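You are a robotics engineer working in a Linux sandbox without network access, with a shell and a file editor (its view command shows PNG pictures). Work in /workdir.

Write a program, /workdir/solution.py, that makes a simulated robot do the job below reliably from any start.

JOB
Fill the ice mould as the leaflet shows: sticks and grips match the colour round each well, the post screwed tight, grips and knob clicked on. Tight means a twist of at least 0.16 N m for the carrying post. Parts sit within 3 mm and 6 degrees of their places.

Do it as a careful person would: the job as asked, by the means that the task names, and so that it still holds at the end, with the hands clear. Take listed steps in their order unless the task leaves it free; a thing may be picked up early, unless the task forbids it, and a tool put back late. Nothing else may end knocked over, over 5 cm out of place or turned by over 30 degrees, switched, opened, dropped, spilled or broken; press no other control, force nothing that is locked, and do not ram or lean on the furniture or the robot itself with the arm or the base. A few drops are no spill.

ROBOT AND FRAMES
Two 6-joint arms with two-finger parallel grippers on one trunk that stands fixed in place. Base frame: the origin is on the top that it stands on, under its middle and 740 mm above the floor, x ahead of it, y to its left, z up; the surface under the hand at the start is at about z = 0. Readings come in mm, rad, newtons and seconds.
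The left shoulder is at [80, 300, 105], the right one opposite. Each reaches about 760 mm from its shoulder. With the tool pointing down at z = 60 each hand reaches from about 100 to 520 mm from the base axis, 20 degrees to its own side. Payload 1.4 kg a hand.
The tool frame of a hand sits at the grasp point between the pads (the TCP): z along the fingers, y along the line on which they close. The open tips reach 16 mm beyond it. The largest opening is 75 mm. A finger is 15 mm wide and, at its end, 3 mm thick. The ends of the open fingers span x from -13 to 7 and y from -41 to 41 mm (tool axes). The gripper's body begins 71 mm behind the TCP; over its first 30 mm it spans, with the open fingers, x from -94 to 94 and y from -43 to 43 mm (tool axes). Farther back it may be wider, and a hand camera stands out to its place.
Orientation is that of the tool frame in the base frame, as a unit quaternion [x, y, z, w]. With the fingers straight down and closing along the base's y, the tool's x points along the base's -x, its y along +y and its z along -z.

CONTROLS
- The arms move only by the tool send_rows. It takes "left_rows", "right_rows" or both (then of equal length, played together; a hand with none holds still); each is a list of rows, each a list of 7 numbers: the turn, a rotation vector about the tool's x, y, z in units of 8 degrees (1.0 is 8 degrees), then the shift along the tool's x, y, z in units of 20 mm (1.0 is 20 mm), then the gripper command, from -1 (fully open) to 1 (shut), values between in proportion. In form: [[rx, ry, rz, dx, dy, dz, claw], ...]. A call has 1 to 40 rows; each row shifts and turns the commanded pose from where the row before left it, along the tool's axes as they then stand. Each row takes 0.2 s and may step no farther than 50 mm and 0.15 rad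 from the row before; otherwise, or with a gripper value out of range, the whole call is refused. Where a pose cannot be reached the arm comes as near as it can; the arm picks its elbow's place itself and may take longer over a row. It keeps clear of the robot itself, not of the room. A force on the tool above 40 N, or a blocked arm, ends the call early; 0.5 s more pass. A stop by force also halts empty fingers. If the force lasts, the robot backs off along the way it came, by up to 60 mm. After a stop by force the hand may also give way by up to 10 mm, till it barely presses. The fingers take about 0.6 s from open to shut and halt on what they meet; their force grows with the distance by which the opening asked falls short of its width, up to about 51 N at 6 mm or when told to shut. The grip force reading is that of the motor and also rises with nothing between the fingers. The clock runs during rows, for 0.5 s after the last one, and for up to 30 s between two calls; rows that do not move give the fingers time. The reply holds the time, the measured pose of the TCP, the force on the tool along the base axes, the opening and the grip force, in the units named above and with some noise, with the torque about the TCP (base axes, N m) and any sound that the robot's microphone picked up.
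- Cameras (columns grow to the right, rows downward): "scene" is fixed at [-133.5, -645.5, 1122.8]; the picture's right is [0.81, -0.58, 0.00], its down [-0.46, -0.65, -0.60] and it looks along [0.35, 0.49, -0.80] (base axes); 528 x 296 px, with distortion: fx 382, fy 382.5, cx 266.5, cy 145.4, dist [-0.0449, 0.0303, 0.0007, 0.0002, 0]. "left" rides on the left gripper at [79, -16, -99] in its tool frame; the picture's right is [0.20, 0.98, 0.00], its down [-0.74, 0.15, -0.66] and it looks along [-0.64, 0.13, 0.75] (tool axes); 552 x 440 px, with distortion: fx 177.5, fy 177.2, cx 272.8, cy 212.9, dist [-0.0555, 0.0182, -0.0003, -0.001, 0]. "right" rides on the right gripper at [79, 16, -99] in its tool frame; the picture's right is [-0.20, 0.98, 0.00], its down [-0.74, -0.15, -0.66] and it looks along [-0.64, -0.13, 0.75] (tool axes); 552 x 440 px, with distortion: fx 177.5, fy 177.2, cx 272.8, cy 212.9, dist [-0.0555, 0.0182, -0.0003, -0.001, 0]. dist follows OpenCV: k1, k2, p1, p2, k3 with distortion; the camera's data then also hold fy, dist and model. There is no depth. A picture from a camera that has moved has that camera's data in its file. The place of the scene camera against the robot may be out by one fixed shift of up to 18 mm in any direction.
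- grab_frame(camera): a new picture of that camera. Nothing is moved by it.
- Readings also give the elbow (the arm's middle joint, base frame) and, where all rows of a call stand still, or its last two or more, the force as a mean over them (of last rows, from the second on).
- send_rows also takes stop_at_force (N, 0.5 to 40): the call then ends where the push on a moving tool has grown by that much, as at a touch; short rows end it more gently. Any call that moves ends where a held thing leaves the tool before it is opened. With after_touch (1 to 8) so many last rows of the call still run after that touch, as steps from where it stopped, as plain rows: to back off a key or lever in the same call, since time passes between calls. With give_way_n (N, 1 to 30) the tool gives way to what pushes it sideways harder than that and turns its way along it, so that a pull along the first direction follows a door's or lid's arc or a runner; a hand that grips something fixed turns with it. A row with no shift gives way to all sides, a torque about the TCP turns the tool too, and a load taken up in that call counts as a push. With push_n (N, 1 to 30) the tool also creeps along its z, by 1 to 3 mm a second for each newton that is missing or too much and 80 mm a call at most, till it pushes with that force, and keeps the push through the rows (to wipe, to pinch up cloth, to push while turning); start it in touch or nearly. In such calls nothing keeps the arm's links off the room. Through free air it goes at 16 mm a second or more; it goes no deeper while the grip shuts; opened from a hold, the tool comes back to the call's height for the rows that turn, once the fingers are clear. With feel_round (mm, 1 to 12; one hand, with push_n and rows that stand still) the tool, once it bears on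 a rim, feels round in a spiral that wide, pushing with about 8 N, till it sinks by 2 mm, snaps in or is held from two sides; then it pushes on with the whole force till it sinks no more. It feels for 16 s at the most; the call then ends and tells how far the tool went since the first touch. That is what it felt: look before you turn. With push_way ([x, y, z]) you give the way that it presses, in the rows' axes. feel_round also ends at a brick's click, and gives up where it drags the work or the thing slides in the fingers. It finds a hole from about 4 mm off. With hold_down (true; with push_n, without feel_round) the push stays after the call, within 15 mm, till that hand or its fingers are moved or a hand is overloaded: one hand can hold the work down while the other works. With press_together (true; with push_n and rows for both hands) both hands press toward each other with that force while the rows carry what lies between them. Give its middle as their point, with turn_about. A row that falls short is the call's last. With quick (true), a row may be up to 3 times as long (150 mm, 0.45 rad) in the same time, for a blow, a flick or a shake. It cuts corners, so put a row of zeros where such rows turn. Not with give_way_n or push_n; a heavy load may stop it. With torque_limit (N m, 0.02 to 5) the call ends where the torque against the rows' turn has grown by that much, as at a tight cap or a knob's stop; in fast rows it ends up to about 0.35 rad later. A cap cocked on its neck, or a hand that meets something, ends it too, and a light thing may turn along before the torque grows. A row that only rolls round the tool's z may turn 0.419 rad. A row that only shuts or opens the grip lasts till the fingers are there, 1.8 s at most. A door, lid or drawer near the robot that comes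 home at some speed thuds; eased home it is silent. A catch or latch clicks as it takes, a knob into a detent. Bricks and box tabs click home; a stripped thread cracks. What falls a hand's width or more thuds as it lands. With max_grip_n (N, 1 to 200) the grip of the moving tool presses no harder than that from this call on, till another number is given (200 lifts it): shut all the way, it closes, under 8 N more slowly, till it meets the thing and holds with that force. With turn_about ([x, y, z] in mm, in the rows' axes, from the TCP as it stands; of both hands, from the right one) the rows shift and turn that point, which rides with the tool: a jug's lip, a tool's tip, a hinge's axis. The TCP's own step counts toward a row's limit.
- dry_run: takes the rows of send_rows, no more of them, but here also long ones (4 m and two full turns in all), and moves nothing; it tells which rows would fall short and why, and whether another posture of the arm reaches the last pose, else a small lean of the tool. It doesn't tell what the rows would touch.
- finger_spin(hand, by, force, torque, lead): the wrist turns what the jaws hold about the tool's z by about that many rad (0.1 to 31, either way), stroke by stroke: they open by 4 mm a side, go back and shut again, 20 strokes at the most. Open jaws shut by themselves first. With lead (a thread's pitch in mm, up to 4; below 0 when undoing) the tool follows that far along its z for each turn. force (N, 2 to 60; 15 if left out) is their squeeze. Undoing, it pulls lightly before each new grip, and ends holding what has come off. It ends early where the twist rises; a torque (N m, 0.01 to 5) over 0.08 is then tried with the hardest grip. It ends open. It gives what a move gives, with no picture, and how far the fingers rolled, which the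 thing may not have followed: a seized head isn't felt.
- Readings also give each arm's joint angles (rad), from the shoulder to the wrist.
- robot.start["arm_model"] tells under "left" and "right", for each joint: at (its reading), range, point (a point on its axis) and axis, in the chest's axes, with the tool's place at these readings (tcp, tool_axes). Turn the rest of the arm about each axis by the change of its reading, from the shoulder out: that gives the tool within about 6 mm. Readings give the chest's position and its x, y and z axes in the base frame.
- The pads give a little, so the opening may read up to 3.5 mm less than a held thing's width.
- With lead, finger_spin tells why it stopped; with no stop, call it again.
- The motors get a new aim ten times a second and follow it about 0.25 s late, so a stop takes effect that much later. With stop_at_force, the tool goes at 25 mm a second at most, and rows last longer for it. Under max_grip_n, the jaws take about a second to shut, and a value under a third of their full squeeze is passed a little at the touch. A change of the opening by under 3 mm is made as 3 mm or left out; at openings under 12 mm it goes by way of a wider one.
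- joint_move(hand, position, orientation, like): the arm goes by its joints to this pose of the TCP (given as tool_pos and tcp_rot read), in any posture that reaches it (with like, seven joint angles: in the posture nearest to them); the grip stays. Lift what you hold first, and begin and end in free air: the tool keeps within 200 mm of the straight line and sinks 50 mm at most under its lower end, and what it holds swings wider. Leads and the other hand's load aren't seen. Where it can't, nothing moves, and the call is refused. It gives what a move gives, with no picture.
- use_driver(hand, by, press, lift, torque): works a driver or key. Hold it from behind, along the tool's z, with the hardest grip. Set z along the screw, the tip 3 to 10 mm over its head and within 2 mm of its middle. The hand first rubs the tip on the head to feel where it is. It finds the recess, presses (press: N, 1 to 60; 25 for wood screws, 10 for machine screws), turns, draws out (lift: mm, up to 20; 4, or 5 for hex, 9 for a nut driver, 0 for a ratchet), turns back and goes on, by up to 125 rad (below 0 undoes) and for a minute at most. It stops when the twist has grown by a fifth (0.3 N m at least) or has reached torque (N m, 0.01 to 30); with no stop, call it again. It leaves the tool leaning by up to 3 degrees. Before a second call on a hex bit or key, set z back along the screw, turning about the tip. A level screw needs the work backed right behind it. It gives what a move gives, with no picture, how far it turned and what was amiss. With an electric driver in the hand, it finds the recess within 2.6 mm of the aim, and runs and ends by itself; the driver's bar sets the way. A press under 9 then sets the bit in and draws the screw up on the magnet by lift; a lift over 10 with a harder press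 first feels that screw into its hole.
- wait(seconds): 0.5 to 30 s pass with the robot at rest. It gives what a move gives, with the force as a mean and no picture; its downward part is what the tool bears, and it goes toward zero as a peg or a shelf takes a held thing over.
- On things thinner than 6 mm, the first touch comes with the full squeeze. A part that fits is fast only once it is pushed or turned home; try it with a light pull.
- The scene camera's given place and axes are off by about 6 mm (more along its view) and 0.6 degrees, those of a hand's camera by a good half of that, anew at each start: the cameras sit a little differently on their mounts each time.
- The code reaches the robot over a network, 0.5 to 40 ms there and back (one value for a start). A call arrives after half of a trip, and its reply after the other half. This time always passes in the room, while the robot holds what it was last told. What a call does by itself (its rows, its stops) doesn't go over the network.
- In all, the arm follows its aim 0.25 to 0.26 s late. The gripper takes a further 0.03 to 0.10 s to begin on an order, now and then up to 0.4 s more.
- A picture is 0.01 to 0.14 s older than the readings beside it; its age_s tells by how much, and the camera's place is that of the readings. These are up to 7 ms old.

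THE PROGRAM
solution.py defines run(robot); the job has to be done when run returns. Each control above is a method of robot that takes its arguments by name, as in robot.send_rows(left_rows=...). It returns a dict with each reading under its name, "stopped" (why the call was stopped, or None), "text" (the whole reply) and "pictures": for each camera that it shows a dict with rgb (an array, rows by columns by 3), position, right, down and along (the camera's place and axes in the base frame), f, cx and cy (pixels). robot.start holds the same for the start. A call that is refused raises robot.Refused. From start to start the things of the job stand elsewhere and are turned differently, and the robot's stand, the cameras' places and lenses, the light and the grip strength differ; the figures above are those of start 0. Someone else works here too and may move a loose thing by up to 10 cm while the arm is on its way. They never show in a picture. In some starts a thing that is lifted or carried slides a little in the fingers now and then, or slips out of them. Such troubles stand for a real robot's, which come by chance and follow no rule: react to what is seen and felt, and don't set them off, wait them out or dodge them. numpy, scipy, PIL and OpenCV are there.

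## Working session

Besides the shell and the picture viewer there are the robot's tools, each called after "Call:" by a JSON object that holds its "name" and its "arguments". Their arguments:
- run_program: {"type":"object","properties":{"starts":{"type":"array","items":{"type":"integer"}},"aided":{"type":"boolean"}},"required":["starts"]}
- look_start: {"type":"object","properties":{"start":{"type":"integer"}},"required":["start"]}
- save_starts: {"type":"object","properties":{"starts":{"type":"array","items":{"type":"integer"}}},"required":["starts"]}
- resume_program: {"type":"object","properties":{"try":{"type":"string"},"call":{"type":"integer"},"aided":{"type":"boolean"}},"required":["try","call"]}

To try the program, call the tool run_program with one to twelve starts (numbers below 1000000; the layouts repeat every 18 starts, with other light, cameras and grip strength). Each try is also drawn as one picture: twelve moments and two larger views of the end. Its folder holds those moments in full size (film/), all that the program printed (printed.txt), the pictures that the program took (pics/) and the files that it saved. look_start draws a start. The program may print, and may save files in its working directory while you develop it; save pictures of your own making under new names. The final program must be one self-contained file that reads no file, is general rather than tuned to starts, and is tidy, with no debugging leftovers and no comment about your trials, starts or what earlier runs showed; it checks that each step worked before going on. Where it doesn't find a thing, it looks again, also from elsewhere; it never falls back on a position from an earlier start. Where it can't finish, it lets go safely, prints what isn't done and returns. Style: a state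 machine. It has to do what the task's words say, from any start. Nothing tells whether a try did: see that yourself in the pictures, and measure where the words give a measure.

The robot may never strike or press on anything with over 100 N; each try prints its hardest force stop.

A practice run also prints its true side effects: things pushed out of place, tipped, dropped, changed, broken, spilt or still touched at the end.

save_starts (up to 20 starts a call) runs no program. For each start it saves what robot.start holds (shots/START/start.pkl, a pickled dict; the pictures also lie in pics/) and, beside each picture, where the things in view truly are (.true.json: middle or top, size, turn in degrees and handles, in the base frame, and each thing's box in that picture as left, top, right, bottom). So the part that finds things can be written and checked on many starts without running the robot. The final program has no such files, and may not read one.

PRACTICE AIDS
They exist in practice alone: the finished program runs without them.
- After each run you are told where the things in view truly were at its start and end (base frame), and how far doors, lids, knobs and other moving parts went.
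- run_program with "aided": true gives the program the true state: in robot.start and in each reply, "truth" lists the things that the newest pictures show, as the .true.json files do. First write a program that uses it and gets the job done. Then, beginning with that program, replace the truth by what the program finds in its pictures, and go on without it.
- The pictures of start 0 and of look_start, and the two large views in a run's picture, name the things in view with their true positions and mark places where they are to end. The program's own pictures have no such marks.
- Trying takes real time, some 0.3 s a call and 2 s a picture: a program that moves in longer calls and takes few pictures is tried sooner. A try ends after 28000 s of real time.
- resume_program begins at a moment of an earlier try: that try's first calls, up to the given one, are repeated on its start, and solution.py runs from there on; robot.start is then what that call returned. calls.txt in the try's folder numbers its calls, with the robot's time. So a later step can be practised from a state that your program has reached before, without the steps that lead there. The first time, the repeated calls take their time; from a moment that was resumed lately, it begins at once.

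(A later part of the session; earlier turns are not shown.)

View /workdir/view/m_scene0.png

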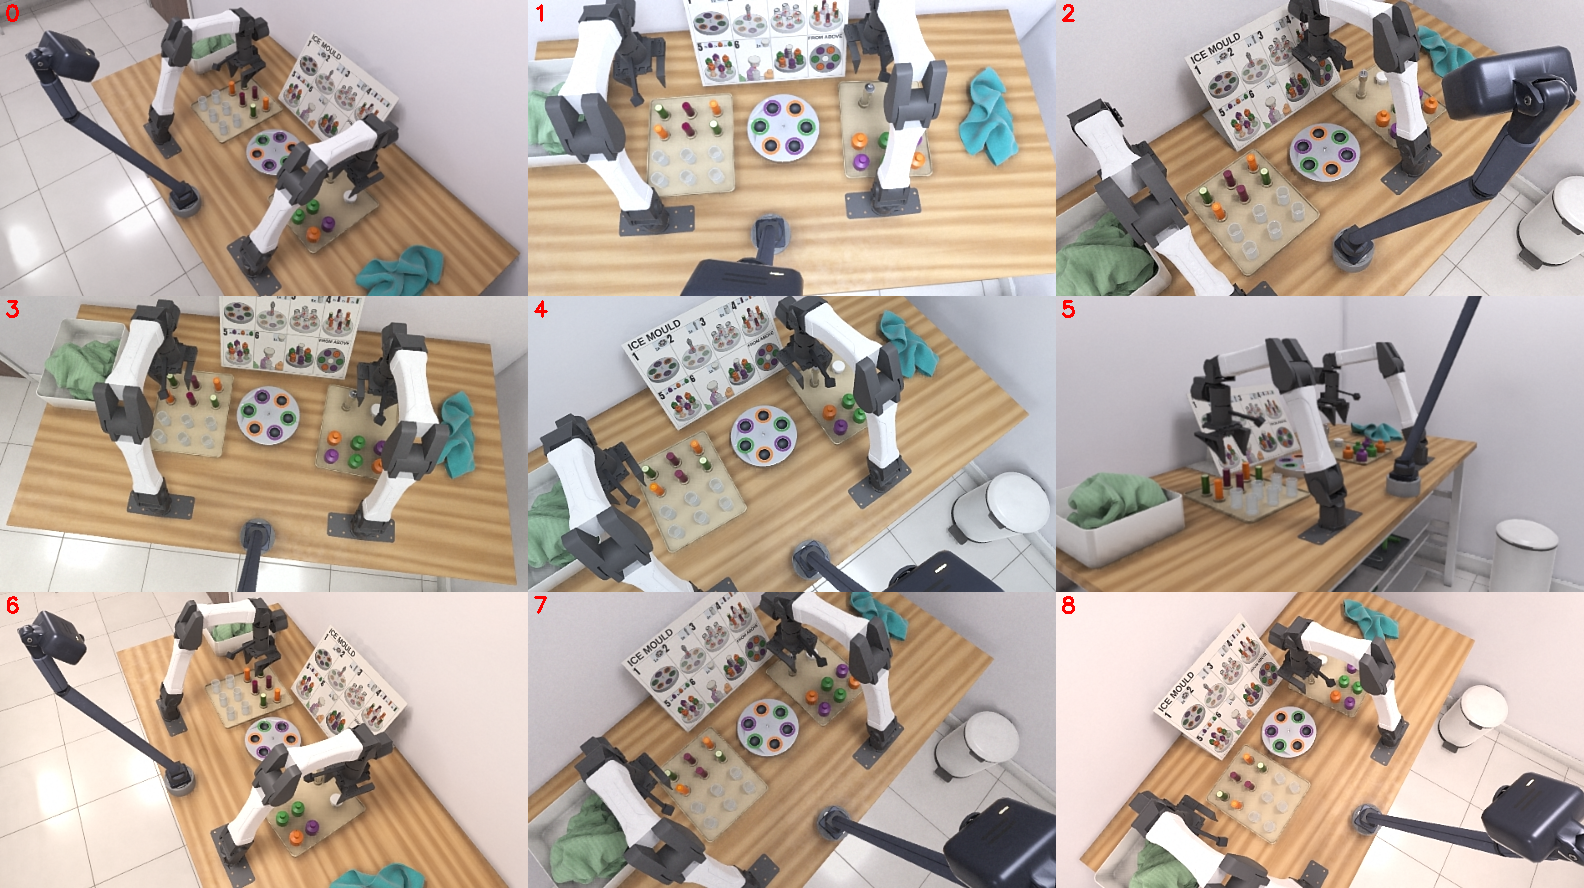

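View /workdir/view/m_scene1.png

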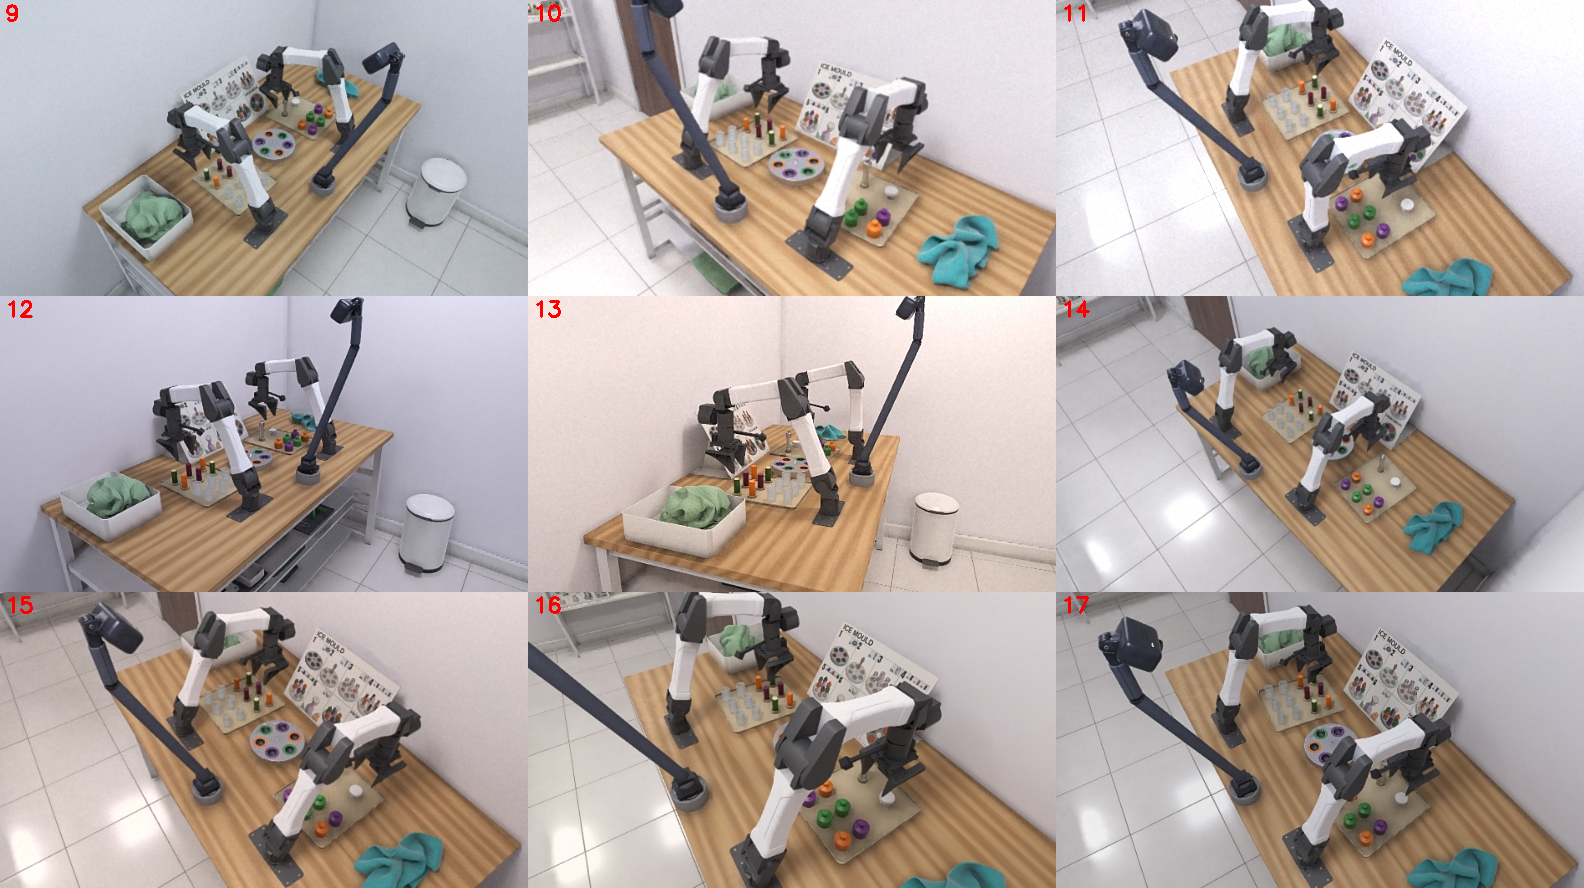

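```bash
cd /workdir; python3 -c "
import json,pickle,numpy as np
for i in range(18):
    T={}
    for c in ('scene','left','right'):
        for t in json.load(open(f'shots/{i}/pics/000_{c}.true.json'))['things']:
            T[(t['name'],tuple(t['centre']))]=t
    L=list(T.values())
    g=lambda n:[t for t in L if n in t['name']]
    tb=np.mean([t['centre'] for t in g('tube')],0)
    print(i,'block',g('block')[0]['centre'][:2],g('block')[0]['yaw'],'tubes',tb[:2].round(),g('tube')[0]['yaw'],'post',g('post')[0]['centre'][:2],'knob',g('knob')[0]['centre'][:2],g('knob')[0]['yaw'],'grips',[(t['name'],t['centre'][:2]) for t in g('grip')], len(L), set(t['name'] for t in L)-{'freezer block','mould tube','cucumber stick','carrot stick','beetroot stick','carrying post','carrying knob','green grip'})
"; ls runs/*; cat runs/002_start1/*.txt | head
```

```text
0 block [353.0, -12.0] -84.0 tubes [292. 260.] -90.0 post [444.0, -209.0] knob [443.0, -304.0] -90.0 grips [('green grip', [323.0, -258.0])] 16 set()
1 block [288.0, -51.0] -96.0 tubes [192. 210.] -90.0 post [351.0, -287.0] knob [346.0, -382.0] -93.0 grips [('green grip', [228.0, -331.0])] 16 set()
2 block [255.0, -143.0] -86.0 tubes [192. 110.] -90.0 post [345.0, -384.0] knob [342.0, -479.0] -92.0 grips [('green grip', [224.0, -430.0])] 16 set()
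3 block [374.0, 10.0] -96.0 tubes [292. 260.] -90.0 post [438.0, -240.0] knob [429.0, -335.0] -96.0 grips [('green grip', [314.0, -278.0])] 16 set()
4 block [371.0, -97.0] -92.0 tubes [290. 177.] -95.0 post [439.0, -337.0] knob [435.0, -432.0] -92.0 grips [('green grip', [317.0, -382.0])] 16 set()
5 block [373.0, -7.0] -98.0 tubes [284. 291.] -94.0 post [423.0, -226.0] knob [420.0, -321.0] -91.0 grips [('green grip', [301.0, -273.0])] 16 set()
6 block [352.0, 12.0] -87.0 tubes [292. 260.] -90.0 post [419.0, -197.0] knob [431.0, -291.0] -83.0 grips [('green grip', [306.0, -262.0])] 16 set()
7 block [356.0, -84.0] -86.0 tubes [290. 170.] -93.0 post [443.0, -292.0] knob [438.0, -387.0] -93.0 grips [('green grip', [320.0, -336.0])] 16 set()
8 block [393.0, -128.0] -89.0 tubes [292. 110.] -90.0 post [442.0, -358.0] knob [448.0, -453.0] -86.0 grips [('green grip', [325.0, -416.0])] 16 set()
9 block [305.0, -55.0] -90.0 tubes [236. 230.] -94.0 post [402.0, -268.0] knob [404.0, -363.0] -88.0 grips [('green grip', [283.0, -321.0]), ('orange grip', [225.0, -398.0]), ('purple grip', [221.0, -248.0])] 16 {'orange grip', 'purple grip'}
10 block [301.0, 11.0] -97.0 tubes [242. 260.] -90.0 post [389.0, -223.0] knob [400.0, -318.0] -83.0 grips [('green grip', [276.0, -287.0])] 16 set()
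11 block [313.0, -59.0] -84.0 tubes [242. 210.] -90.0 post [391.0, -266.0] knob [393.0, -361.0] -89.0 grips [('green grip', [272.0, -318.0])] 16 set()
12 block [293.0, 8.0] -86.0 tubes [247. 296.] -93.0 post [403.0, -225.0] knob [403.0, -320.0] -90.0 grips [('green grip', [283.0, -275.0]), ('orange grip', [223.0, -350.0])] 16 {'orange grip'}
13 block [295.0, -44.0] -95.0 tubes [242. 210.] -90.0 post [400.0, -259.0] knob [391.0, -354.0] -95.0 grips [('green grip', [276.0, -297.0])] 16 set()
14 block [369.0, -148.0] -91.0 tubes [292. 110.] -90.0 post [429.0, -398.0] knob [417.0, -492.0] -97.0 grips [('green grip', [303.0, -433.0])] 16 set()
15 block [313.0, 45.0] -83.0 tubes [242. 310.] -90.0 post [389.0, -186.0] knob [394.0, -281.0] -87.0 grips [('green grip', [272.0, -243.0])] 16 set()
16 block [384.0, 1.0] -102.0 tubes [290. 281.] -94.0 post [454.0, -214.0] knob [455.0, -309.0] -89.0 grips [('green grip', [335.0, -265.0])] 16 set()
17 block [344.0, 3.0] -82.0 tubes [292. 283.] -98.0 post [408.0, -208.0] knob [418.0, -302.0] -84.0 grips [('green grip', [294.0, -270.0])] 16 set()
picscat: 'runs/002_start1/*.txt': No such file or directory
```

```bash
cd /workdir; cat > solution.py <<'E'
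import numpy as np, time, pickle
from scipy.spatial.transform import Rotation as Rot
def pose(r,h): return np.array(r[h+'_tool_pos'],float), Rot.from_quat(r[h+'_tcp_rot']).as_matrix()
DOWN=np.diag([-1.,1,-1])
def rows_to(p0,R0,p1,R1,claw,step=40,rs=0.14):
    rv=Rot.from_matrix(R0.T@R1).as_rotvec()
    n=max(1,int(np.ceil(max(np.linalg.norm(p1-p0)/step,np.linalg.norm(rv)/rs))))
    rows=[];R=R0
    for i in range(n):
        d=R.T@(p1-p0)/n
        rows.append(list(np.degrees(rv/n)/8)+list(d/20)+[claw])
        R=R@Rot.from_rotvec(rv/n).as_matrix()
    return [[float(x) for x in r] for r in rows]
def run(robot):
    print([m for m in dir(robot) if not m.startswith('_')])
    r=robot.start
    cmd={h:pose(r,h) for h in ('left','right')}
    def go(h,p,R,claw=-1,**kw):
        rows=rows_to(*cmd[h],np.array(p,float),R,claw)
        t=time.time()
        r=robot.send_rows(**{h+'_rows':rows},**kw)
        cmd[h]=(np.array(p,float),R)
        q,Q=pose(r,h)
        print(h,p,'->',q,np.degrees(Rot.from_matrix(Q@R.T).as_rotvec()).round(2),r['stopped'],list(r['pictures']),r['time'],round(time.time()-t,2))
        return r
    r=go('left',[399,291,220],DOWN)
    print(r['text'])
    r=go('right',[400,-293,220],DOWN)
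    for y in (130,40,-40,-120):
        for z in (230,150):
            R=Rot.from_euler('y',10,degrees=True).as_matrix()@DOWN
            r=go('left',[440,y,z],R)
            t=time.time();g=robot.grab_frame(camera='left');print('grab',time.time()-t,g['time'],g.keys())
    r=go('left',[399,291,220],DOWN)
E
```

```text
(no output)
```

```bash
cd /workdir; python3 -c "
import pickle,numpy as np,cv2
from PIL import Image
ims=[]
for i,c in ((1,'left'),(3,'right'),(15,'right'),(14,'left')):
    s=pickle.load(open(f'shots/{i}/start.pkl','rb'))
    ims.append(cv2.resize(s['pictures'][c]['rgb'][::-1,::-1],None,fx=1.5,fy=1.5,interpolation=cv2.INTER_CUBIC))
Image.fromarray(np.vstack([np.hstack(ims[:2]),np.hstack(ims[2:])])).save('view/a.png')"
```

```text
(no output)
```

View /workdir/view/a.png

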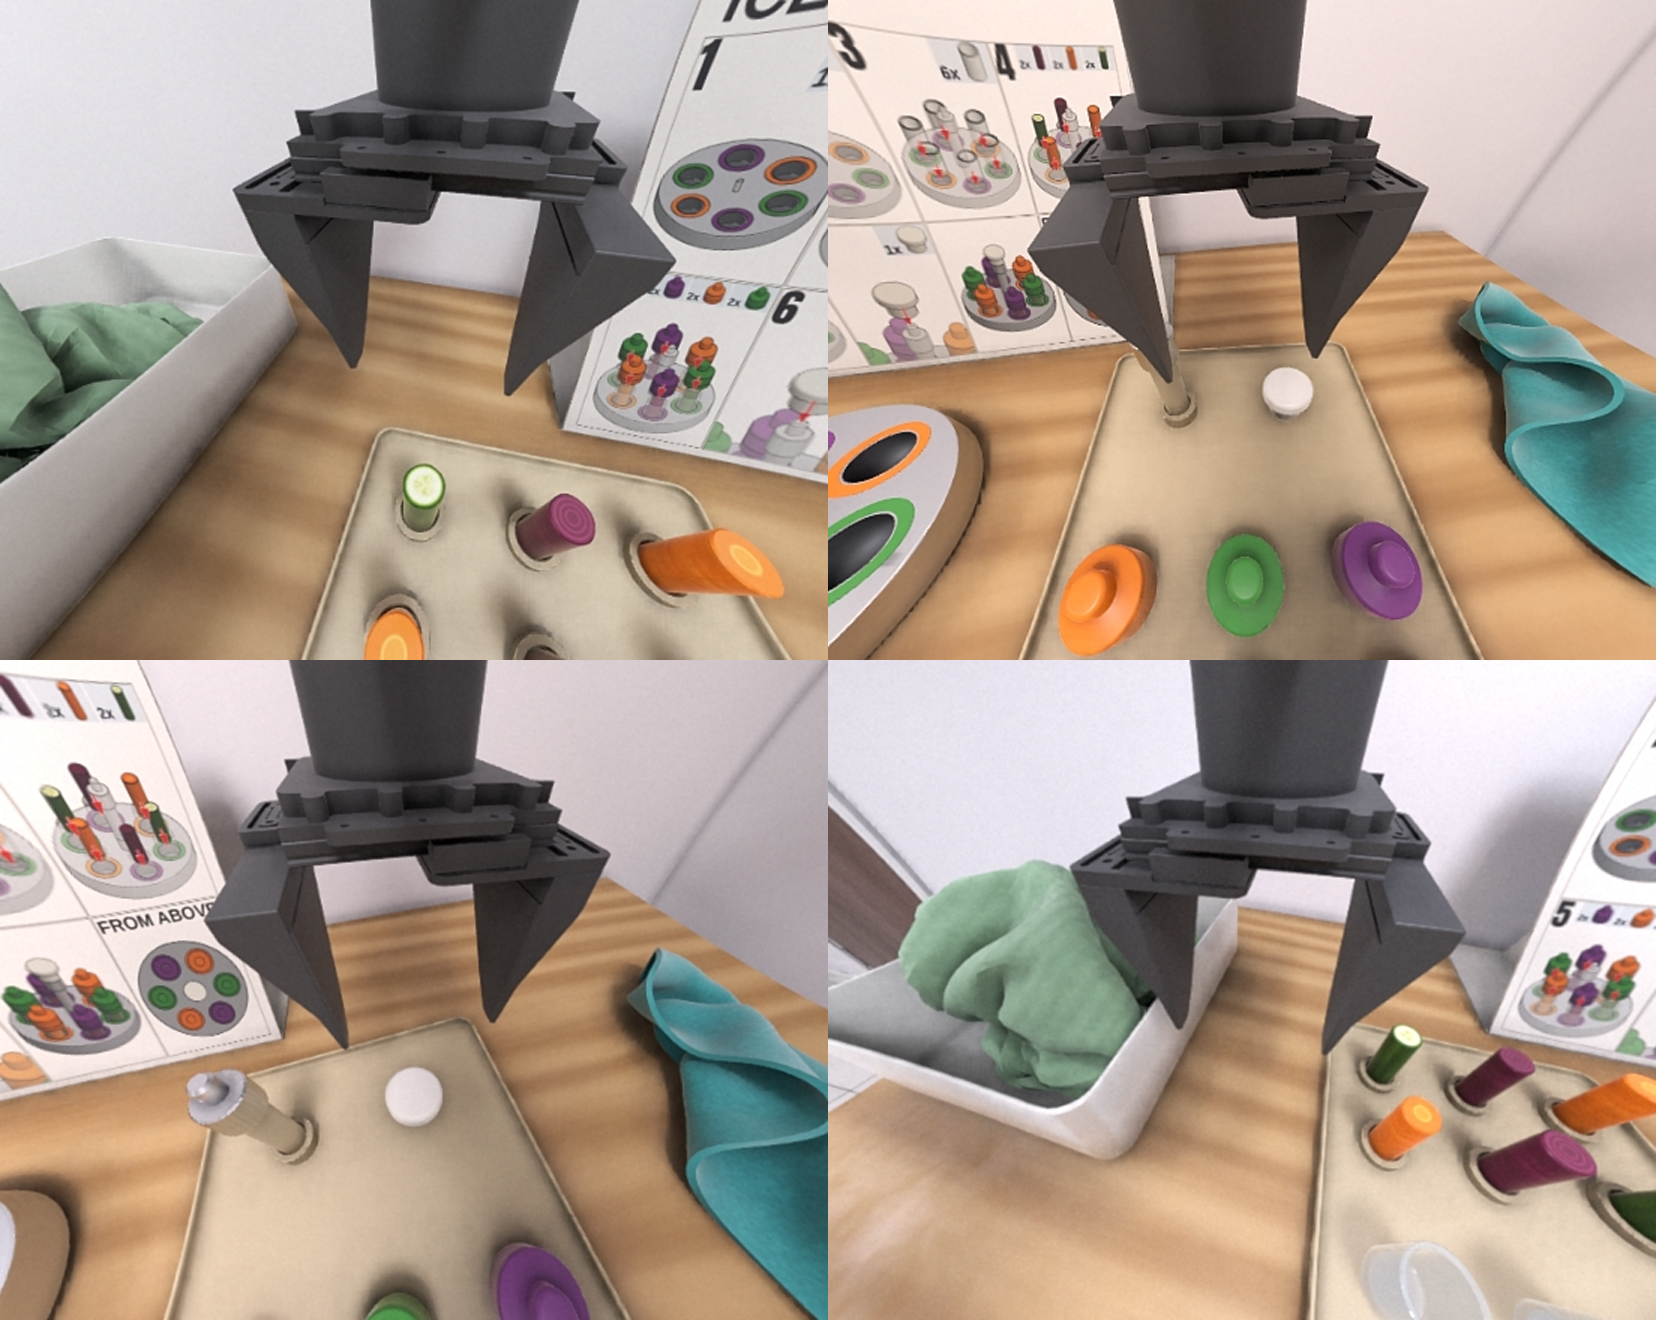

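```bash
cd /workdir; sed -i 's/r=go(.left.,\[440,y,z\],R)/r=go("left",[450,y,z],R)/; s/for y in (130,40,-40,-120)/for y in (150,60,-30,-110)/; s/for z in (230,150)/for z in (200,110)/; s/Rot.from_euler(.y.,10,/Rot.from_euler("y",-10,/' solution.py; sed -n 28,40p solution.py
```

```text
    r=go('right',[400,-293,220],DOWN)
    for y in (150,60,-30,-110):
        for z in (200,110):
            R=Rot.from_euler("y",-10,degrees=True).as_matrix()@DOWN
            r=go("left",[450,y,z],R)
            t=time.time();g=robot.grab_frame(camera='left');print('grab',time.time()-t,g['time'],g.keys())
    r=go('left',[399,291,220],DOWN)
```

Call:
{"name": "run_program", "arguments": {"starts": [3], "aided": true}}

```text
start 3: the program crashed; ended at 3 s after 4 calls; force stops 0; side effects: none; picture: runs/003_start3/film.png
truly, at the start (base frame, mm): freezer block middle [374.0, 10.0, 22.0], turned -96.0 degrees; mould tube middle [262.0, 335.0, 29.0], turned -90.0 degrees; cucumber stick middle [397.0, 185.0, 34.0], turned -90.0 degrees; mould tube middle [262.0, 260.0, 29.0], turned -90.0 degrees; carrot stick middle [397.0, 335.0, 34.0], turned -90.0 degrees; mould tube middle [262.0, 185.0, 29.0], turned -90.0 degrees; beetroot stick middle [457.0, 260.0, 34.0], turned -90.0 degrees; mould tube middle [322.0, 335.0, 29.0], turned -90.0 degrees; cucumber stick middle [457.0, 335.0, 34.0], turned -90.0 degrees; mould tube middle [322.0, 260.0, 29.0], turned -90.0 degrees; carrot stick middle [457.0, 185.0, 34.0], turned -90.0 degrees; mould tube middle [322.0, 185.0, 29.0], turned -90.0 degrees; beetroot stick middle [397.0, 260.0, 34.0], turned -90.0 degrees; carrying post middle [438.0, -240.0, 61.0], turned -96.0 degrees; carrying knob middle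 [429.0, -335.0, 20.0], turned -96.0 degrees; green grip middle [314.0, -278.0, 29.0], turned -96.0 degrees
truly, at the end (base frame, mm): freezer block middle [374.0, 10.0, 22.0], turned -96.0 degrees; cucumber stick middle [397.0, 185.0, 34.0], turned -90.0 degrees; mould tube middle [262.0, 260.0, 29.0], turned -90.0 degrees; carrot stick middle [397.0, 335.0, 34.0], turned -90.0 degrees; mould tube middle [262.0, 185.0, 29.0], turned -90.0 degrees; beetroot stick middle [457.0, 260.0, 34.0], turned -90.0 degrees; mould tube middle [322.0, 335.0, 29.0], turned -90.0 degrees; cucumber stick middle [457.0, 335.0, 34.0], turned -90.0 degrees; mould tube middle [322.0, 260.0, 29.0], turned -90.0 degrees; carrot stick middle [457.0, 185.0, 34.0], turned -90.0 degrees; mould tube middle [322.0, 185.0, 29.0], turned -90.0 degrees; beetroot stick middle [397.0, 260.0, 34.0], turned -90.0 degrees; carrying post middle [438.0, -240.0, 61.0], turned -96.0 degrees; carrying knob middle [429.0, -335.0, 20.0], turned -96.0 degrees; green grip middle [314.0, -278.0, 29.0], turned -96.0 degrees; orange grip middle [247.0, -347.0, 29.0], turned -96.0 degrees
['Refused', 'start']
left [399, 291, 220] -> [399.7 292.1 153.4] [-1.03 -1.26  0.34] None [] 0.9 1.41
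time: 0.9
left_tool_pos: [399.7, 292.1, 153.4]
left_tcp_rot: [-0.003, 1.0, -0.009, 0.011]
left_contact_force: [-5.6, 0.0, -4.0]
left_torque: [-0.02, -0.1, 0.0]
left_finger_gap: 75.0
left_finger_force: 0.0
left_joint angles: [0.012, 0.433, 0.0, 1.178, 1.506, 1.553, 0.019]
left_elbow: [190.9, 298.1, 345.2]
left hand out of reach, approached as far as the arm can: row 2 (row 2: joint 4 at its end (1 is at the shoulder); short by 30.0 mm and 0.0 rad)
right_tool_pos: [400.0, -292.3, 124.8]
right_tcp_rot: [0.003, 1.0, 0.011, 0.002]
right_contact_force: [0.0, 0.4, 0.2]
right_torque: [-0.01, 0.0, 0.01]
right_finger_gap: 75.0
right_finger_force: 0.2
right_joint angles: [0.01, 0.438, 0.0, 1.29, 1.41, 1.55, 0.016]
right_elbow: [191.9, -299.0, 344.0]
left joints allow a turn about the tool's z of: [2.094, -2.094]
chest position: [0.0, -0.0, 105.0]
chest axes: [[1.0, 0.0, 0.0], [0.0, 1.0, 0.0], [0.0, 0.0, 1.0]]
right [400, -293, 220] -> [ 404.6 -292.7  152.3] [ 1.03 -2.06 -0.23] None [] 1.6 0.85
left [450, 150, 200] -> [439.8 151.2 141.3] [-1.24  1.05 -1.6 ] None [] 3.0 1.92
Traceback (most recent call last):
  File "solution.py", line 33, in run
    t=time.time();g=robot.grab_frame(camera='left');print('grab',time.time()-t,g['time'],g.keys())
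                                                                               ~^^^^^^^^
KeyError: 'time'
```

```bash
cd /workdir; cat > kin0.py <<'E'
import pickle, numpy as np
from scipy.spatial.transform import Rotation as Rot
np.set_printoptions(precision=3,suppress=True,linewidth=200)
def fk(m,q):
    T=np.eye(4)
    for i in range(7):
        a=np.array(m['axis'][i]);p=np.array(m['point'][i])
        if np.linalg.norm(a)<.5: continue
        R=Rot.from_rotvec(a/np.linalg.norm(a)*(q[i]-m['at'][i])).as_matrix()
        A=np.eye(4);A[:3,:3]=R;A[:3,3]=p-R@p
        T=T@A
    return T
if __name__=='__main__':
  for st in (0,1,5):
    s=pickle.load(open(f'shots/{st}/start.pkl','rb'))
    for h in ('left','right'):
        m=s['arm_model'][h]
        q=[0,0,0,np.pi/2,np.pi/2,np.pi/2,0]
        print(h)
        for i in (0,1,3,4,5,6):
            qq=list(q[:i])+list(m['at'][i:])
            T=fk(m,qq)
            print(i,T[:3,:3]@m['point'][i]+T[:3,3],T[:3,:3]@m['axis'][i])
        T=fk(m,q);print('tcp',T[:3,:3]@m['tcp']+T[:3,3],(T[:3,:3]@np.array(m['tool_axes']).T).ravel())
E
python3 kin0.py
```

```text
left
0 [ 60.  300.  -40.9] [ 0.  0. -1.]
1 [ 80.002 299.958   0.   ] [-0.  1.  0.]
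3 [ 79.961 299.985 263.989] [-0.  1.  0.]
4 [324.992 300.041 324.061] [-0.  1.  0.]
5 [364.517 300.053 250.12 ] [1. 0. 0.]
6 [324.987 300.039 214.752] [-0. -0.  1.]
tcp [280.986 300.004  83.745] [-1. -0.  0. -0.  1.  0. -0.  0. -1.]
right
0 [  60.  -300.   -40.9] [0. 0. 1.]
1 [  80.001 -299.985   -0.   ] [-0.  1.  0.]
3 [  79.987 -299.943  263.99 ] [-0.  1. -0.]
4 [ 324.995 -299.97   323.97 ] [-0.  1.  0.]
5 [ 364.52  -299.933  250.042] [-1. -0.  0.]
6 [ 324.978 -299.943  214.762] [-0.  0. -1.]
tcp [ 280.972 -299.952   83.731] [-1. -0. -0. -0.  1.  0.  0.  0. -1.]
left
0 [ 60.  300.  -40.9] [ 0.  0. -1.]
1 [ 80.002 299.927  -0.   ] [-0.  1.  0.]
3 [ 79.951 299.98  264.023] [-0.  1.  0.]
4 [325.035 300.034 324.027] [-0.  1.  0.]
5 [364.458 300.074 250.055] [1. 0. 0.]
6 [324.958 299.978 214.717] [-0. -0.  1.]
tcp [280.976 300.03   83.716] [-1. -0.  0. -0.  1.  0. -0.  0. -1.]
right
0 [  60.  -300.   -40.9] [0. 0. 1.]
1 [  80.001 -300.016    0.   ] [0. 1. 0.]
3 [  80.028 -299.949  264.03 ] [ 0.  1. -0.]
4 [ 324.965 -299.969  324.057] [ 0.  1. -0.]
5 [ 364.468 -299.992  250.069] [-1.  0.  0.]
6 [ 324.963 -300.047  214.749] [-0. -0. -1.]
tcp [ 280.996 -300.03    83.769] [-1.  0. -0. -0.  1. -0.  0. -0. -1.]
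left
0 [ 60.  300.  -40.9] [ 0.  0. -1.]
1 [ 80.001 299.988   0.   ] [-0.  1.  0.]
3 [ 79.998 299.93  264.072] [-0.  1.  0.]
4 [324.974 300.001 324.027] [-0.  1.  0.]
5 [364.441 299.965 250.03 ] [ 1.  0. -0.]
6 [325.007 300.03  214.715] [ 0. -0.  1.]
tcp [280.979 300.038  83.712] [-1.  0. -0. -0.  1.  0.  0.  0. -1.]
right
0 [  60.  -300.   -40.9] [0. 0. 1.]
1 [  80.001 -299.992   -0.   ] [0. 1. 0.]
3 [  79.998 -299.983  264.085] [0. 1. 0.]
4 [ 325.011 -299.997  324.075] [0. 1. 0.]
5 [ 364.457 -299.97   250.062] [-1. -0. -0.]
6 [ 325.019 -300.022  214.765] [ 0. -0. -1.]
tcp [ 281.001 -299.973   83.713] [-1. -0.  0.  0.  1. -0. -0. -0. -1.]
```

```bash
cd /workdir; cat > kin.py <<'E'
import numpy as np
from scipy.spatial.transform import Rotation as Rot
DOWN=np.diag([-1.,1,-1])
def rx(a): c,s=np.cos(a),np.sin(a); return np.array([[1,0,0],[0,c,-s],[0,s,c]])
def ry(a): c,s=np.cos(a),np.sin(a); return np.array([[c,0,s],[0,1,0],[-s,0,c]])
def rz(a): c,s=np.cos(a),np.sin(a); return np.array([[c,-s,0],[s,c,0],[0,0,1]])
SIDE={'left':1,'right':-1}
L1=264.;L2=np.hypot(245,60);A2=np.arctan2(60,245)
LO=np.array([-2.583,-1.536,0.035,-1.536,0.035,-2.059]);HI=np.array([3.019,2.059,3.054,1.536,3.107,2.059])
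def fk(h,q,all=False):
    s=SIDE[h]
    R=rz(-s*q[0]);p=np.array([60,300.*s,105])+R@[20,0,0];P=[p]
    R=R@ry(q[1]);p=p+R@[0,0,264];P.append(p)
    R=R@ry(q[2]-np.pi/2);p=p+R@[245,0,60];P.append(p)
    R=R@ry(q[3]-np.pi/2);p=p+R@[0,0,-74];P.append(p)
    R=R@rx(s*(q[4]-np.pi/2))@rz(s*q[5])@DOWN
    p=p+R@[44,0,166.3]
    return (p,R,P) if all else (p,R)
def ik(h,p,R):
    s=SIDE[h]
    W=p-R@[44,0,166.3]-np.array([60,300.*s,105])
    yaw=np.arctan2(W[1],W[0])
    M=rz(-yaw)@R@DOWN
    a=np.arctan2(M[0,2],M[2,2]);b=np.arcsin(-M[1,2]);c=np.arctan2(M[1,0],M[1,1])
    x=np.hypot(W[0],W[1])-20+74*np.sin(a);z=W[2]+74*np.cos(a)
    d=np.hypot(x,z)
    if d>=L1+L2: return None
    up=np.arctan2(z,x)+np.arccos((L1*L1+d*d-L2*L2)/(2*L1*d))
    fo=np.arctan2(z-L1*np.sin(up),x-L1*np.cos(up))
    q1=np.pi/2-up;pf=A2-fo
    return np.array([-s*yaw,q1,pf-q1+np.pi/2,a-pf+np.pi/2,s*b+np.pi/2,s*c])
def margin(q): return -9 if q is None else min((q-LO).min(),(HI-q).min())
def ori(yaw,tilt): return rz(np.radians(yaw))@ry(-np.radians(tilt))@DOWN
if __name__=='__main__':
    import pickle
    np.set_printoptions(precision=3,suppress=True,linewidth=200)
    s=pickle.load(open('shots/1/start.pkl','rb'))
    for h in SIDE:
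        q=np.delete(s[h+'_joint angles'],2);print(fk(h,q)[0],s[h+'_tool_pos'],q,ik(h,np.array(s[h+'_tool_pos']),Rot.from_quat(s[h+'_tcp_rot']).as_matrix()))
    for tilt in (-10,0,10,15,20,25,30,40,50,60,90):
        out=[]
        for z in (30,60,100,130,160,190,220):
            ok=[r for r in range(0,800,5) if margin(ik('left',np.array([60.+r,300,z]),ori(0,tilt)))>0.03 and ik('left',np.array([60.+r,300,z]),ori(0,tilt))[2]>0.55]
            out.append('z%d:%s'%(z,(min(ok),max(ok)) if ok else None))
        print(tilt,*out)
E
python3 kin.py
```

```text
[396.831 293.169 121.909] [396.6, 292.9, 122.3] [0.01  0.435 1.307 1.408 1.555 0.019] [0.011 0.433 1.308 1.408 1.555 0.019]
[ 400.244 -292.636  122.694] [400.3, -292.3, 122.7] [0.01  0.447 1.286 1.414 1.552 0.019] [0.01  0.448 1.285 1.415 1.551 0.018]
-10 z30:(0, 400) z60:(0, 375) z100:(50, 325) z130:(115, 255) z160:None z190:None z220:None
0 z30:(0, 455) z60:(10, 440) z100:(45, 405) z130:(85, 365) z160:(145, 305) z190:None z220:None
10 z30:(5, 495) z60:(20, 485) z100:(45, 465) z130:(65, 445) z160:(100, 410) z190:(155, 355) z220:None
15 z30:(15, 520) z60:(25, 505) z100:(40, 490) z130:(60, 470) z160:(90, 445) z190:(125, 410) z220:(190, 345)
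20 z30:(20, 540) z60:(25, 530) z100:(40, 510) z130:(60, 495) z160:(80, 475) z190:(110, 450) z220:(150, 405)
25 z30:(35, 565) z60:(35, 550) z100:(40, 535) z130:(55, 515) z160:(70, 500) z190:(95, 475) z220:(125, 450)
30 z30:(50, 585) z60:(50, 575) z100:(50, 555) z130:(50, 540) z160:(65, 520) z190:(80, 500) z220:(105, 475)
40 z30:(100, 630) z60:(80, 620) z100:(75, 605) z130:(75, 590) z160:(75, 575) z190:(75, 555) z220:(80, 530)
50 z30:(150, 670) z60:(135, 665) z100:(105, 650) z130:(100, 635) z160:(100, 620) z190:(100, 605) z220:(100, 585)
60 z30:(250, 705) z60:(180, 700) z100:(155, 690) z130:(135, 680) z160:(125, 665) z190:(125, 650) z220:(125, 635)
90 z30:(500, 765) z60:(450, 770) z100:(345, 765) z130:(325, 765) z160:(240, 760) z190:(225, 750) z220:(210, 740)/workdir/kin.py:28: RuntimeWarning: invalid value encountered in arccos
  up=np.arctan2(z,x)+np.arccos((L1*L1+d*d-L2*L2)/(2*L1*d))
```

```bash
cd /workdir; cat > devlib.py <<'E'
import time, pickle
np.set_printoptions(precision=2,suppress=True,linewidth=200)
def pose(r,h): return np.array(r[h+'_tool_pos'],float), Rot.from_quat(r[h+'_tcp_rot']).as_matrix()
def rows_to(p0,R0,p1,R1,claw,step=40,rs=0.14):
    rv=Rot.from_matrix(R0.T@R1).as_rotvec()
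    n=max(1,int(np.ceil(max(np.linalg.norm(p1-p0)/step,np.linalg.norm(rv)/rs))))
    rows=[];R=R0
    for i in range(n):
        d=R.T@(p1-p0)/n
        rows.append(list(np.degrees(rv/n)/8)+list(d/20)+[claw])
        R=R@Rot.from_rotvec(rv/n).as_matrix()
    return [[float(x) for x in r] for r in rows]
class Dev:
    def __init__(s,robot):
        s.robot=robot;s.r=robot.start;s.cmd={h:pose(s.r,h) for h in SIDE};s.claw={h:-1 for h in SIDE};s.log=[]
    def go(s,h,p,R=None,claw=None,step=40,extra=0,**kw):
        if R is None: R=s.cmd[h][1]
        if claw is not None: s.claw[h]=claw
        rows=rows_to(*s.cmd[h],np.array(p,float),R,s.claw[h],step)+[[0,0,0,0,0,0,s.claw[h]]]*extra
        t=time.time()
        r=s.r=s.robot.send_rows(**{h+'_rows':rows},**kw)
        s.cmd[h]=(np.array(p,float),R)
        q,Q=pose(r,h)
        print(h,np.array(p),'err',q-p,np.degrees(Rot.from_matrix(Q@R.T).as_rotvec()),'F',r[h+'_contact_force'],'gap',r[h+'_finger_gap'],r['stopped'],r['time'],round(time.time()-t,2),[l for l in r['text'].split('\n') if 'reach' in l])
        return r
    def snap(s,c,tag=''):
        t=time.time();g=s.robot.grab_frame(camera=c)
        s.log.append(dict(tag=tag,cam=c,pic=g['pictures'][c],r={k:v for k,v in s.r.items() if k!='pictures'},truth=g.get('truth')))
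        pickle.dump(s.log,open('log.pkl','wb'))
        return g
E
cat > e1.py <<'E'
def run(robot):
    d=Dev(robot)
    d.go('left',[399,291,170],ori(0,20))
    d.go('right',[400,-293,170],ori(0,20))
    for i in range(3): d.go('left',[399,291,170],ori(0,20))
    for y,yaw in ((160,-10),(70,-20),(-30,-30),(-110,-40)):
        for z,tl in ((200,40),(110,30)):
            d.go("left",[470 if z<150 else 490,y,z],ori(yaw,tl))
            g=d.snap('left')
        d.go("left",[470,y,170],ori(yaw,35))
    print(g.keys(),g['text'])
    d.snap('right');d.snap('scene')
    d.go('left',[399,291,170],ori(0,20))
    for y,yaw in ((-130,10),(-40,20),(40,30)):
        for z,tl in ((200,40),(130,30)):
            d.go("right",[470 if z<150 else 490,y,z],ori(yaw,tl))
            g=d.snap('right')
        d.go("right",[470,y,170],ori(yaw,35))
E
mk(){ (sed '/^if __name__/,$d' kin.py; cat devlib.py $1) > solution.py; }; mk e1.py
cat > mk.sh <<'E'
#!/bin/bash
(sed '/^if __name__/,$d' /workdir/kin.py; cat /workdir/devlib.py "$@") > /workdir/solution.py
E
chmod +x mk.sh
```

```text
(no output)
```

Call:
{"name": "run_program", "arguments": {"starts": [3], "aided": true}}

```text
start 3: the program ran to its end; ended at 30 s after 43 calls; force stops 0; side effects: none; picture: runs/004_start3/film.png
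truly, at the start (base frame, mm): freezer block middle [374.0, 10.0, 22.0], turned -96.0 degrees; mould tube middle [262.0, 335.0, 29.0], turned -90.0 degrees; cucumber stick middle [397.0, 185.0, 34.0], turned -90.0 degrees; mould tube middle [262.0, 260.0, 29.0], turned -90.0 degrees; carrot stick middle [397.0, 335.0, 34.0], turned -90.0 degrees; mould tube middle [262.0, 185.0, 29.0], turned -90.0 degrees; beetroot stick middle [457.0, 260.0, 34.0], turned -90.0 degrees; mould tube middle [322.0, 335.0, 29.0], turned -90.0 degrees; cucumber stick middle [457.0, 335.0, 34.0], turned -90.0 degrees; mould tube middle [322.0, 260.0, 29.0], turned -90.0 degrees; carrot stick middle [457.0, 185.0, 34.0], turned -90.0 degrees; mould tube middle [322.0, 185.0, 29.0], turned -90.0 degrees; beetroot stick middle [397.0, 260.0, 34.0], turned -90.0 degrees; carrying post middle [438.0, -240.0, 61.0], turned -96.0 degrees; carrying knob middle [429.0, -335.0, 20.0], turned -96.0 degrees; green grip middle [314.0, -278.0, 29.0], turned -96.0 degrees
truly, at the end (base frame, mm): freezer block middle [374.0, 10.0, 22.0], turned -96.0 degrees; mould tube middle [262.0, 335.0, 29.0], turned -90.0 degrees; cucumber stick middle [397.0, 185.0, 34.0], turned -90.0 degrees; mould tube middle [262.0, 260.0, 29.0], turned -90.0 degrees; carrot stick middle [397.0, 335.0, 34.0], turned -90.0 degrees; mould tube middle [262.0, 185.0, 29.0], turned -90.0 degrees; beetroot stick middle [457.0, 260.0, 34.0], turned -90.0 degrees; mould tube middle [322.0, 335.0, 29.0], turned -90.0 degrees; cucumber stick middle [457.0, 335.0, 34.0], turned -90.0 degrees; mould tube middle [322.0, 260.0, 29.0], turned -90.0 degrees; carrot stick middle [457.0, 185.0, 34.0], turned -90.0 degrees; mould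 tube middle [322.0, 185.0, 29.0], turned -90.0 degrees; beetroot stick middle [397.0, 260.0, 34.0], turned -90.0 degrees; carrying post middle [438.0, -240.0, 61.0], turned -96.0 degrees; carrying knob middle [429.0, -335.0, 20.0], turned -96.0 degrees; green grip middle [314.0, -278.0, 29.0], turned -96.0 degrees
2.18 []
left [470 160 110] err [-3.9  3.1 10.3] [ 0.4   0.05 -0.35] F [1.2, 0.5, 2.7] gap 75.0 None 7.1 1.09 []
left [470 160 170] err [  2.5  -2.2 -16.6] [ 0.07  1.14 -0.59] F [0.1, 1.2, -3.0] gap 75.0 None 8.0 1.52 []
left [490  70 200] err [-1.2 -2.4  3.8] [-1.71 -0.73  0.05] F [-9.4, 6.2, -7.8] gap 75.0 None 9.2 1.76 []
left [470  70 110] err [-4.1  7.  10.5] [ 0.49 -0.11 -0.14] F [1.5, 1.2, 3.1] gap 75.0 None 10.4 1.2 []
left [470  70 170] err [  5.3  -0.6 -19.7] [ 0.35  1.16 -0.37] F [1.3, 0.2, -3.6] gap 75.0 None 11.3 1.36 []
left [490 -30 200] err [ 1.8  1.8 12.2] [-2.2  -1.57  0.88] F [-11.0, 10.0, -9.0] gap 75.0 None 12.6 2.21 []
left [470 -30 110] err [ 0.2 10.4 14.2] [ 0.44 -0.49  0.14] F [1.7, 0.3, 3.7] gap 75.0 None 13.7 1.07 []
left [470 -30 170] err [ 9.  -1.3  2.9] [-0.97 -1.31 -0.09] F [-4.0, 5.4, -3.4] gap 75.0 None 14.6 0.87 []
left [ 490 -110  200] err [ -8.4  54.4 -15.8] [1.43 2.22 7.44] F [-4.8, 4.7, -2.2] gap 75.0 None 15.8 1.18 ["left hand out of reach, approached as far as the arm can: row 2 (row 2: the arm can't take that pose from this posture; short by 25.0 mm and 0.052 rad)"]
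left [ 470 -110  110] err [-17.   58.3 -30.8] [4.54 3.68 6.1 ] F [11.1, -9.3, 3.4] gap 75.0 None 16.9 1.36 []
left [ 470 -110  170] err [ -3.4  47.1 -30.1] [1.77 2.   6.29] F [-0.9, 3.0, -3.8] gap 75.0 None 17.8 0.81 []
dict_keys(['stopped', 'text', 'taken', 'truth', 'pictures']) taken
left [399 291 170] err [-45.2  40.3  -2.6] [2.36 1.66 7.75] F [7.1, 0.1, 4.1] gap 75.0 None 20.6 2.86 []
right [ 490 -130  200] err [-9.8 -5.4 -1.4] [-0.1   1.88  0.89] F [-5.7, -3.8, -2.5] gap 75.0 None 22.3 2.22 []
right [ 470 -130  130] err [-3.7 -9.3  9.1] [-0.87 -0.32 -0.03] F [0.3, -0.4, 3.1] gap 75.0 None 23.4 1.44 []
right [ 470 -130  170] err [ -0.6  -2.2 -15.9] [-0.73  2.4   0.43] F [3.2, -0.2, -2.2] gap 75.0 None 24.3 0.79 []
right [490 -40 200] err [2.8 3.1 8.8] [ 2.12 -1.13 -0.3 ] F [-8.7, -6.6, -6.1] gap 75.0 None 25.4 1.03 []
right [470 -40 130] err [ 1.8 -7.7  7.9] [-0.49 -1.07 -0.14] F [1.8, -1.1, 2.2] gap 75.0 None 26.3 1.35 []
right [470 -40 170] err [ -1.6  -5.2 -17.6] [-1.22  2.11  0.27] F [0.1, -1.2, -3.2] gap 75.0 None 27.3 1.13 []
right [490  40 200] err [1.9 0.8 9.5] [ 1.63 -2.05 -1.39] F [-9.2, -8.2, -7.1] gap 75.0 None 28.4 2.23 []
right [470  40 130] err [ 7.1 -3.  10.5] [ 0.18 -2.02 -0.45] F [-1.5, -1.9, 0.1] gap 75.0 None 29.5 1.57 []
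right [470  40 170] err [  3.9   1.2 -27.5] [-2.05  2.12  0.05] F [1.1, -0.8, -4.5] gap 75.0 None 30.3 0.76 []
```

```bash
cd /workdir; ls runs/004_start3 runs/004_start3/pics; head -12 runs/004_start3/printed.txt; head -8 runs/004_start3/calls.txt | cut -c1-200; cat > show.py <<'E'
import sys,numpy as np,cv2
from PIL import Image
def show(files,out,cols=3,sc=1.0,flip=True):
    ims=[]
    for f in files:
        im=np.array(Image.open(f).convert('RGB')) if isinstance(f,str) else f
        if flip and im.shape[0]>300: im=im[::-1,::-1]
        im=cv2.resize(np.ascontiguousarray(im),None,fx=sc,fy=sc,interpolation=cv2.INTER_CUBIC)
        if isinstance(f,str): cv2.putText(im,f.split('/')[-1][:-4],(5,20),0,0.6,(255,0,0),2)
        ims.append(im)
    H=max(i.shape[0] for i in ims);W=max(i.shape[1] for i in ims)
    M=np.zeros((H*((len(ims)+cols-1)//cols),W*cols,3),np.uint8)
    for k,im in enumerate(ims): M[k//cols*H:k//cols*H+im.shape[0],k%cols*W:k%cols*W+im.shape[1]]=im
    Image.fromarray(M).save(out)
if __name__=='__main__': show(sys.argv[3:],'view/a.png',int(sys.argv[1]),float(sys.argv[2]))
E
python3 show.py 3 1 $(ls runs/004_start3/pics/*left.png | sed -n 2,10p)
```

```text
runs/004_start3:
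calls.txt
film
film.png
log.pkl
pics
printed.txt
solution.py

runs/004_start3/pics:
000_left.json
000_left.png
000_right.json
000_right.png
000_scene.json
000_scene.png
008_left.json
008_left.png
010_left.json
010_left.png
013_left.json
013_left.png
015_left.json
015_left.png
019_left.json
019_left.png
021_left.json
021_left.png
024_left.json
024_left.png
027_left.json
027_left.png
029_right.json
029_right.png
030_scene.json
030_scene.png
033_right.json
033_right.png
036_right.json
036_right.png
039_right.json
039_right.png
041_right.json
041_right.png
044_right.json
044_right.png
047_right.json
047_right.png
left [399 291 170] err [-5.3  0.4 -4.1] [-0.52  2.17 -0.33] F [6.6, 1.0, 4.2] gap 75.0 None 1.2 1.85 []
right [ 400 -293  170] err [-5.5  0.3 -0.1] [0.88 2.28 0.27] F [5.9, -0.5, 3.6] gap 75.0 None 2.3 1.94 []
left [399 291 170] err [-1.5  0.8 -4.5] [-0.43  1.36 -0.19] F [5.9, 1.4, 3.9] gap 75.0 None 3.0 0.77 []
left [399 291 170] err [-1.6  0.7 -4.5] [-0.43  1.36 -0.19] F [6.4, 1.6, 4.4] gap 75.0 None 3.7 1.0 []
left [399 291 170] err [-1.6  0.7 -4.6] [-0.43  1.36 -0.19] F [7.0, 1.5, 4.0] gap 75.0 None 4.4 0.92 []
left [490 160 200] err [-15.8   1.2  -4.8] [ 0.13  2.46 -1.52] F [-8.1, 4.4, -5.7] gap 75.0 None 6.0 2.18 []
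left [470 160 110] err [-3.9  3.1 10.3] [ 0.4   0.05 -0.35] F [1.2, 0.5, 2.7] gap 75.0 None 7.1 1.09 []
left [470 160 170] err [  2.5  -2.2 -16.6] [ 0.07  1.14 -0.59] F [0.1, 1.2, -3.0] gap 75.0 None 8.0 1.52 []
left [490  70 200] err [-1.2 -2.4  3.8] [-1.71 -0.73  0.05] F [-9.4, 6.2, -7.8] gap 75.0 None 9.2 1.76 []
left [470  70 110] err [-4.1  7.  10.5] [ 0.49 -0.11 -0.14] F [1.5, 1.2, 3.1] gap 75.0 None 10.4 1.2 []
left [470  70 170] err [  5.3  -0.6 -19.7] [ 0.35  1.16 -0.37] F [1.3, 0.2, -3.6] gap 75.0 None 11.3 1.36 []
left [490 -30 200] err [ 1.8  1.8 12.2] [-2.2  -1.57  0.88] F [-11.0, 10.0, -9.0] gap 75.0 None 12.6 2.21 []
1 1.2 s send_rows
2 2.3 s send_rows
3 3.0 s send_rows
4 3.7 s send_rows
5 4.4 s send_rows
6 6.0 s send_rows
7 6.0 s grab_frame
8 7.1 s send_rows
```

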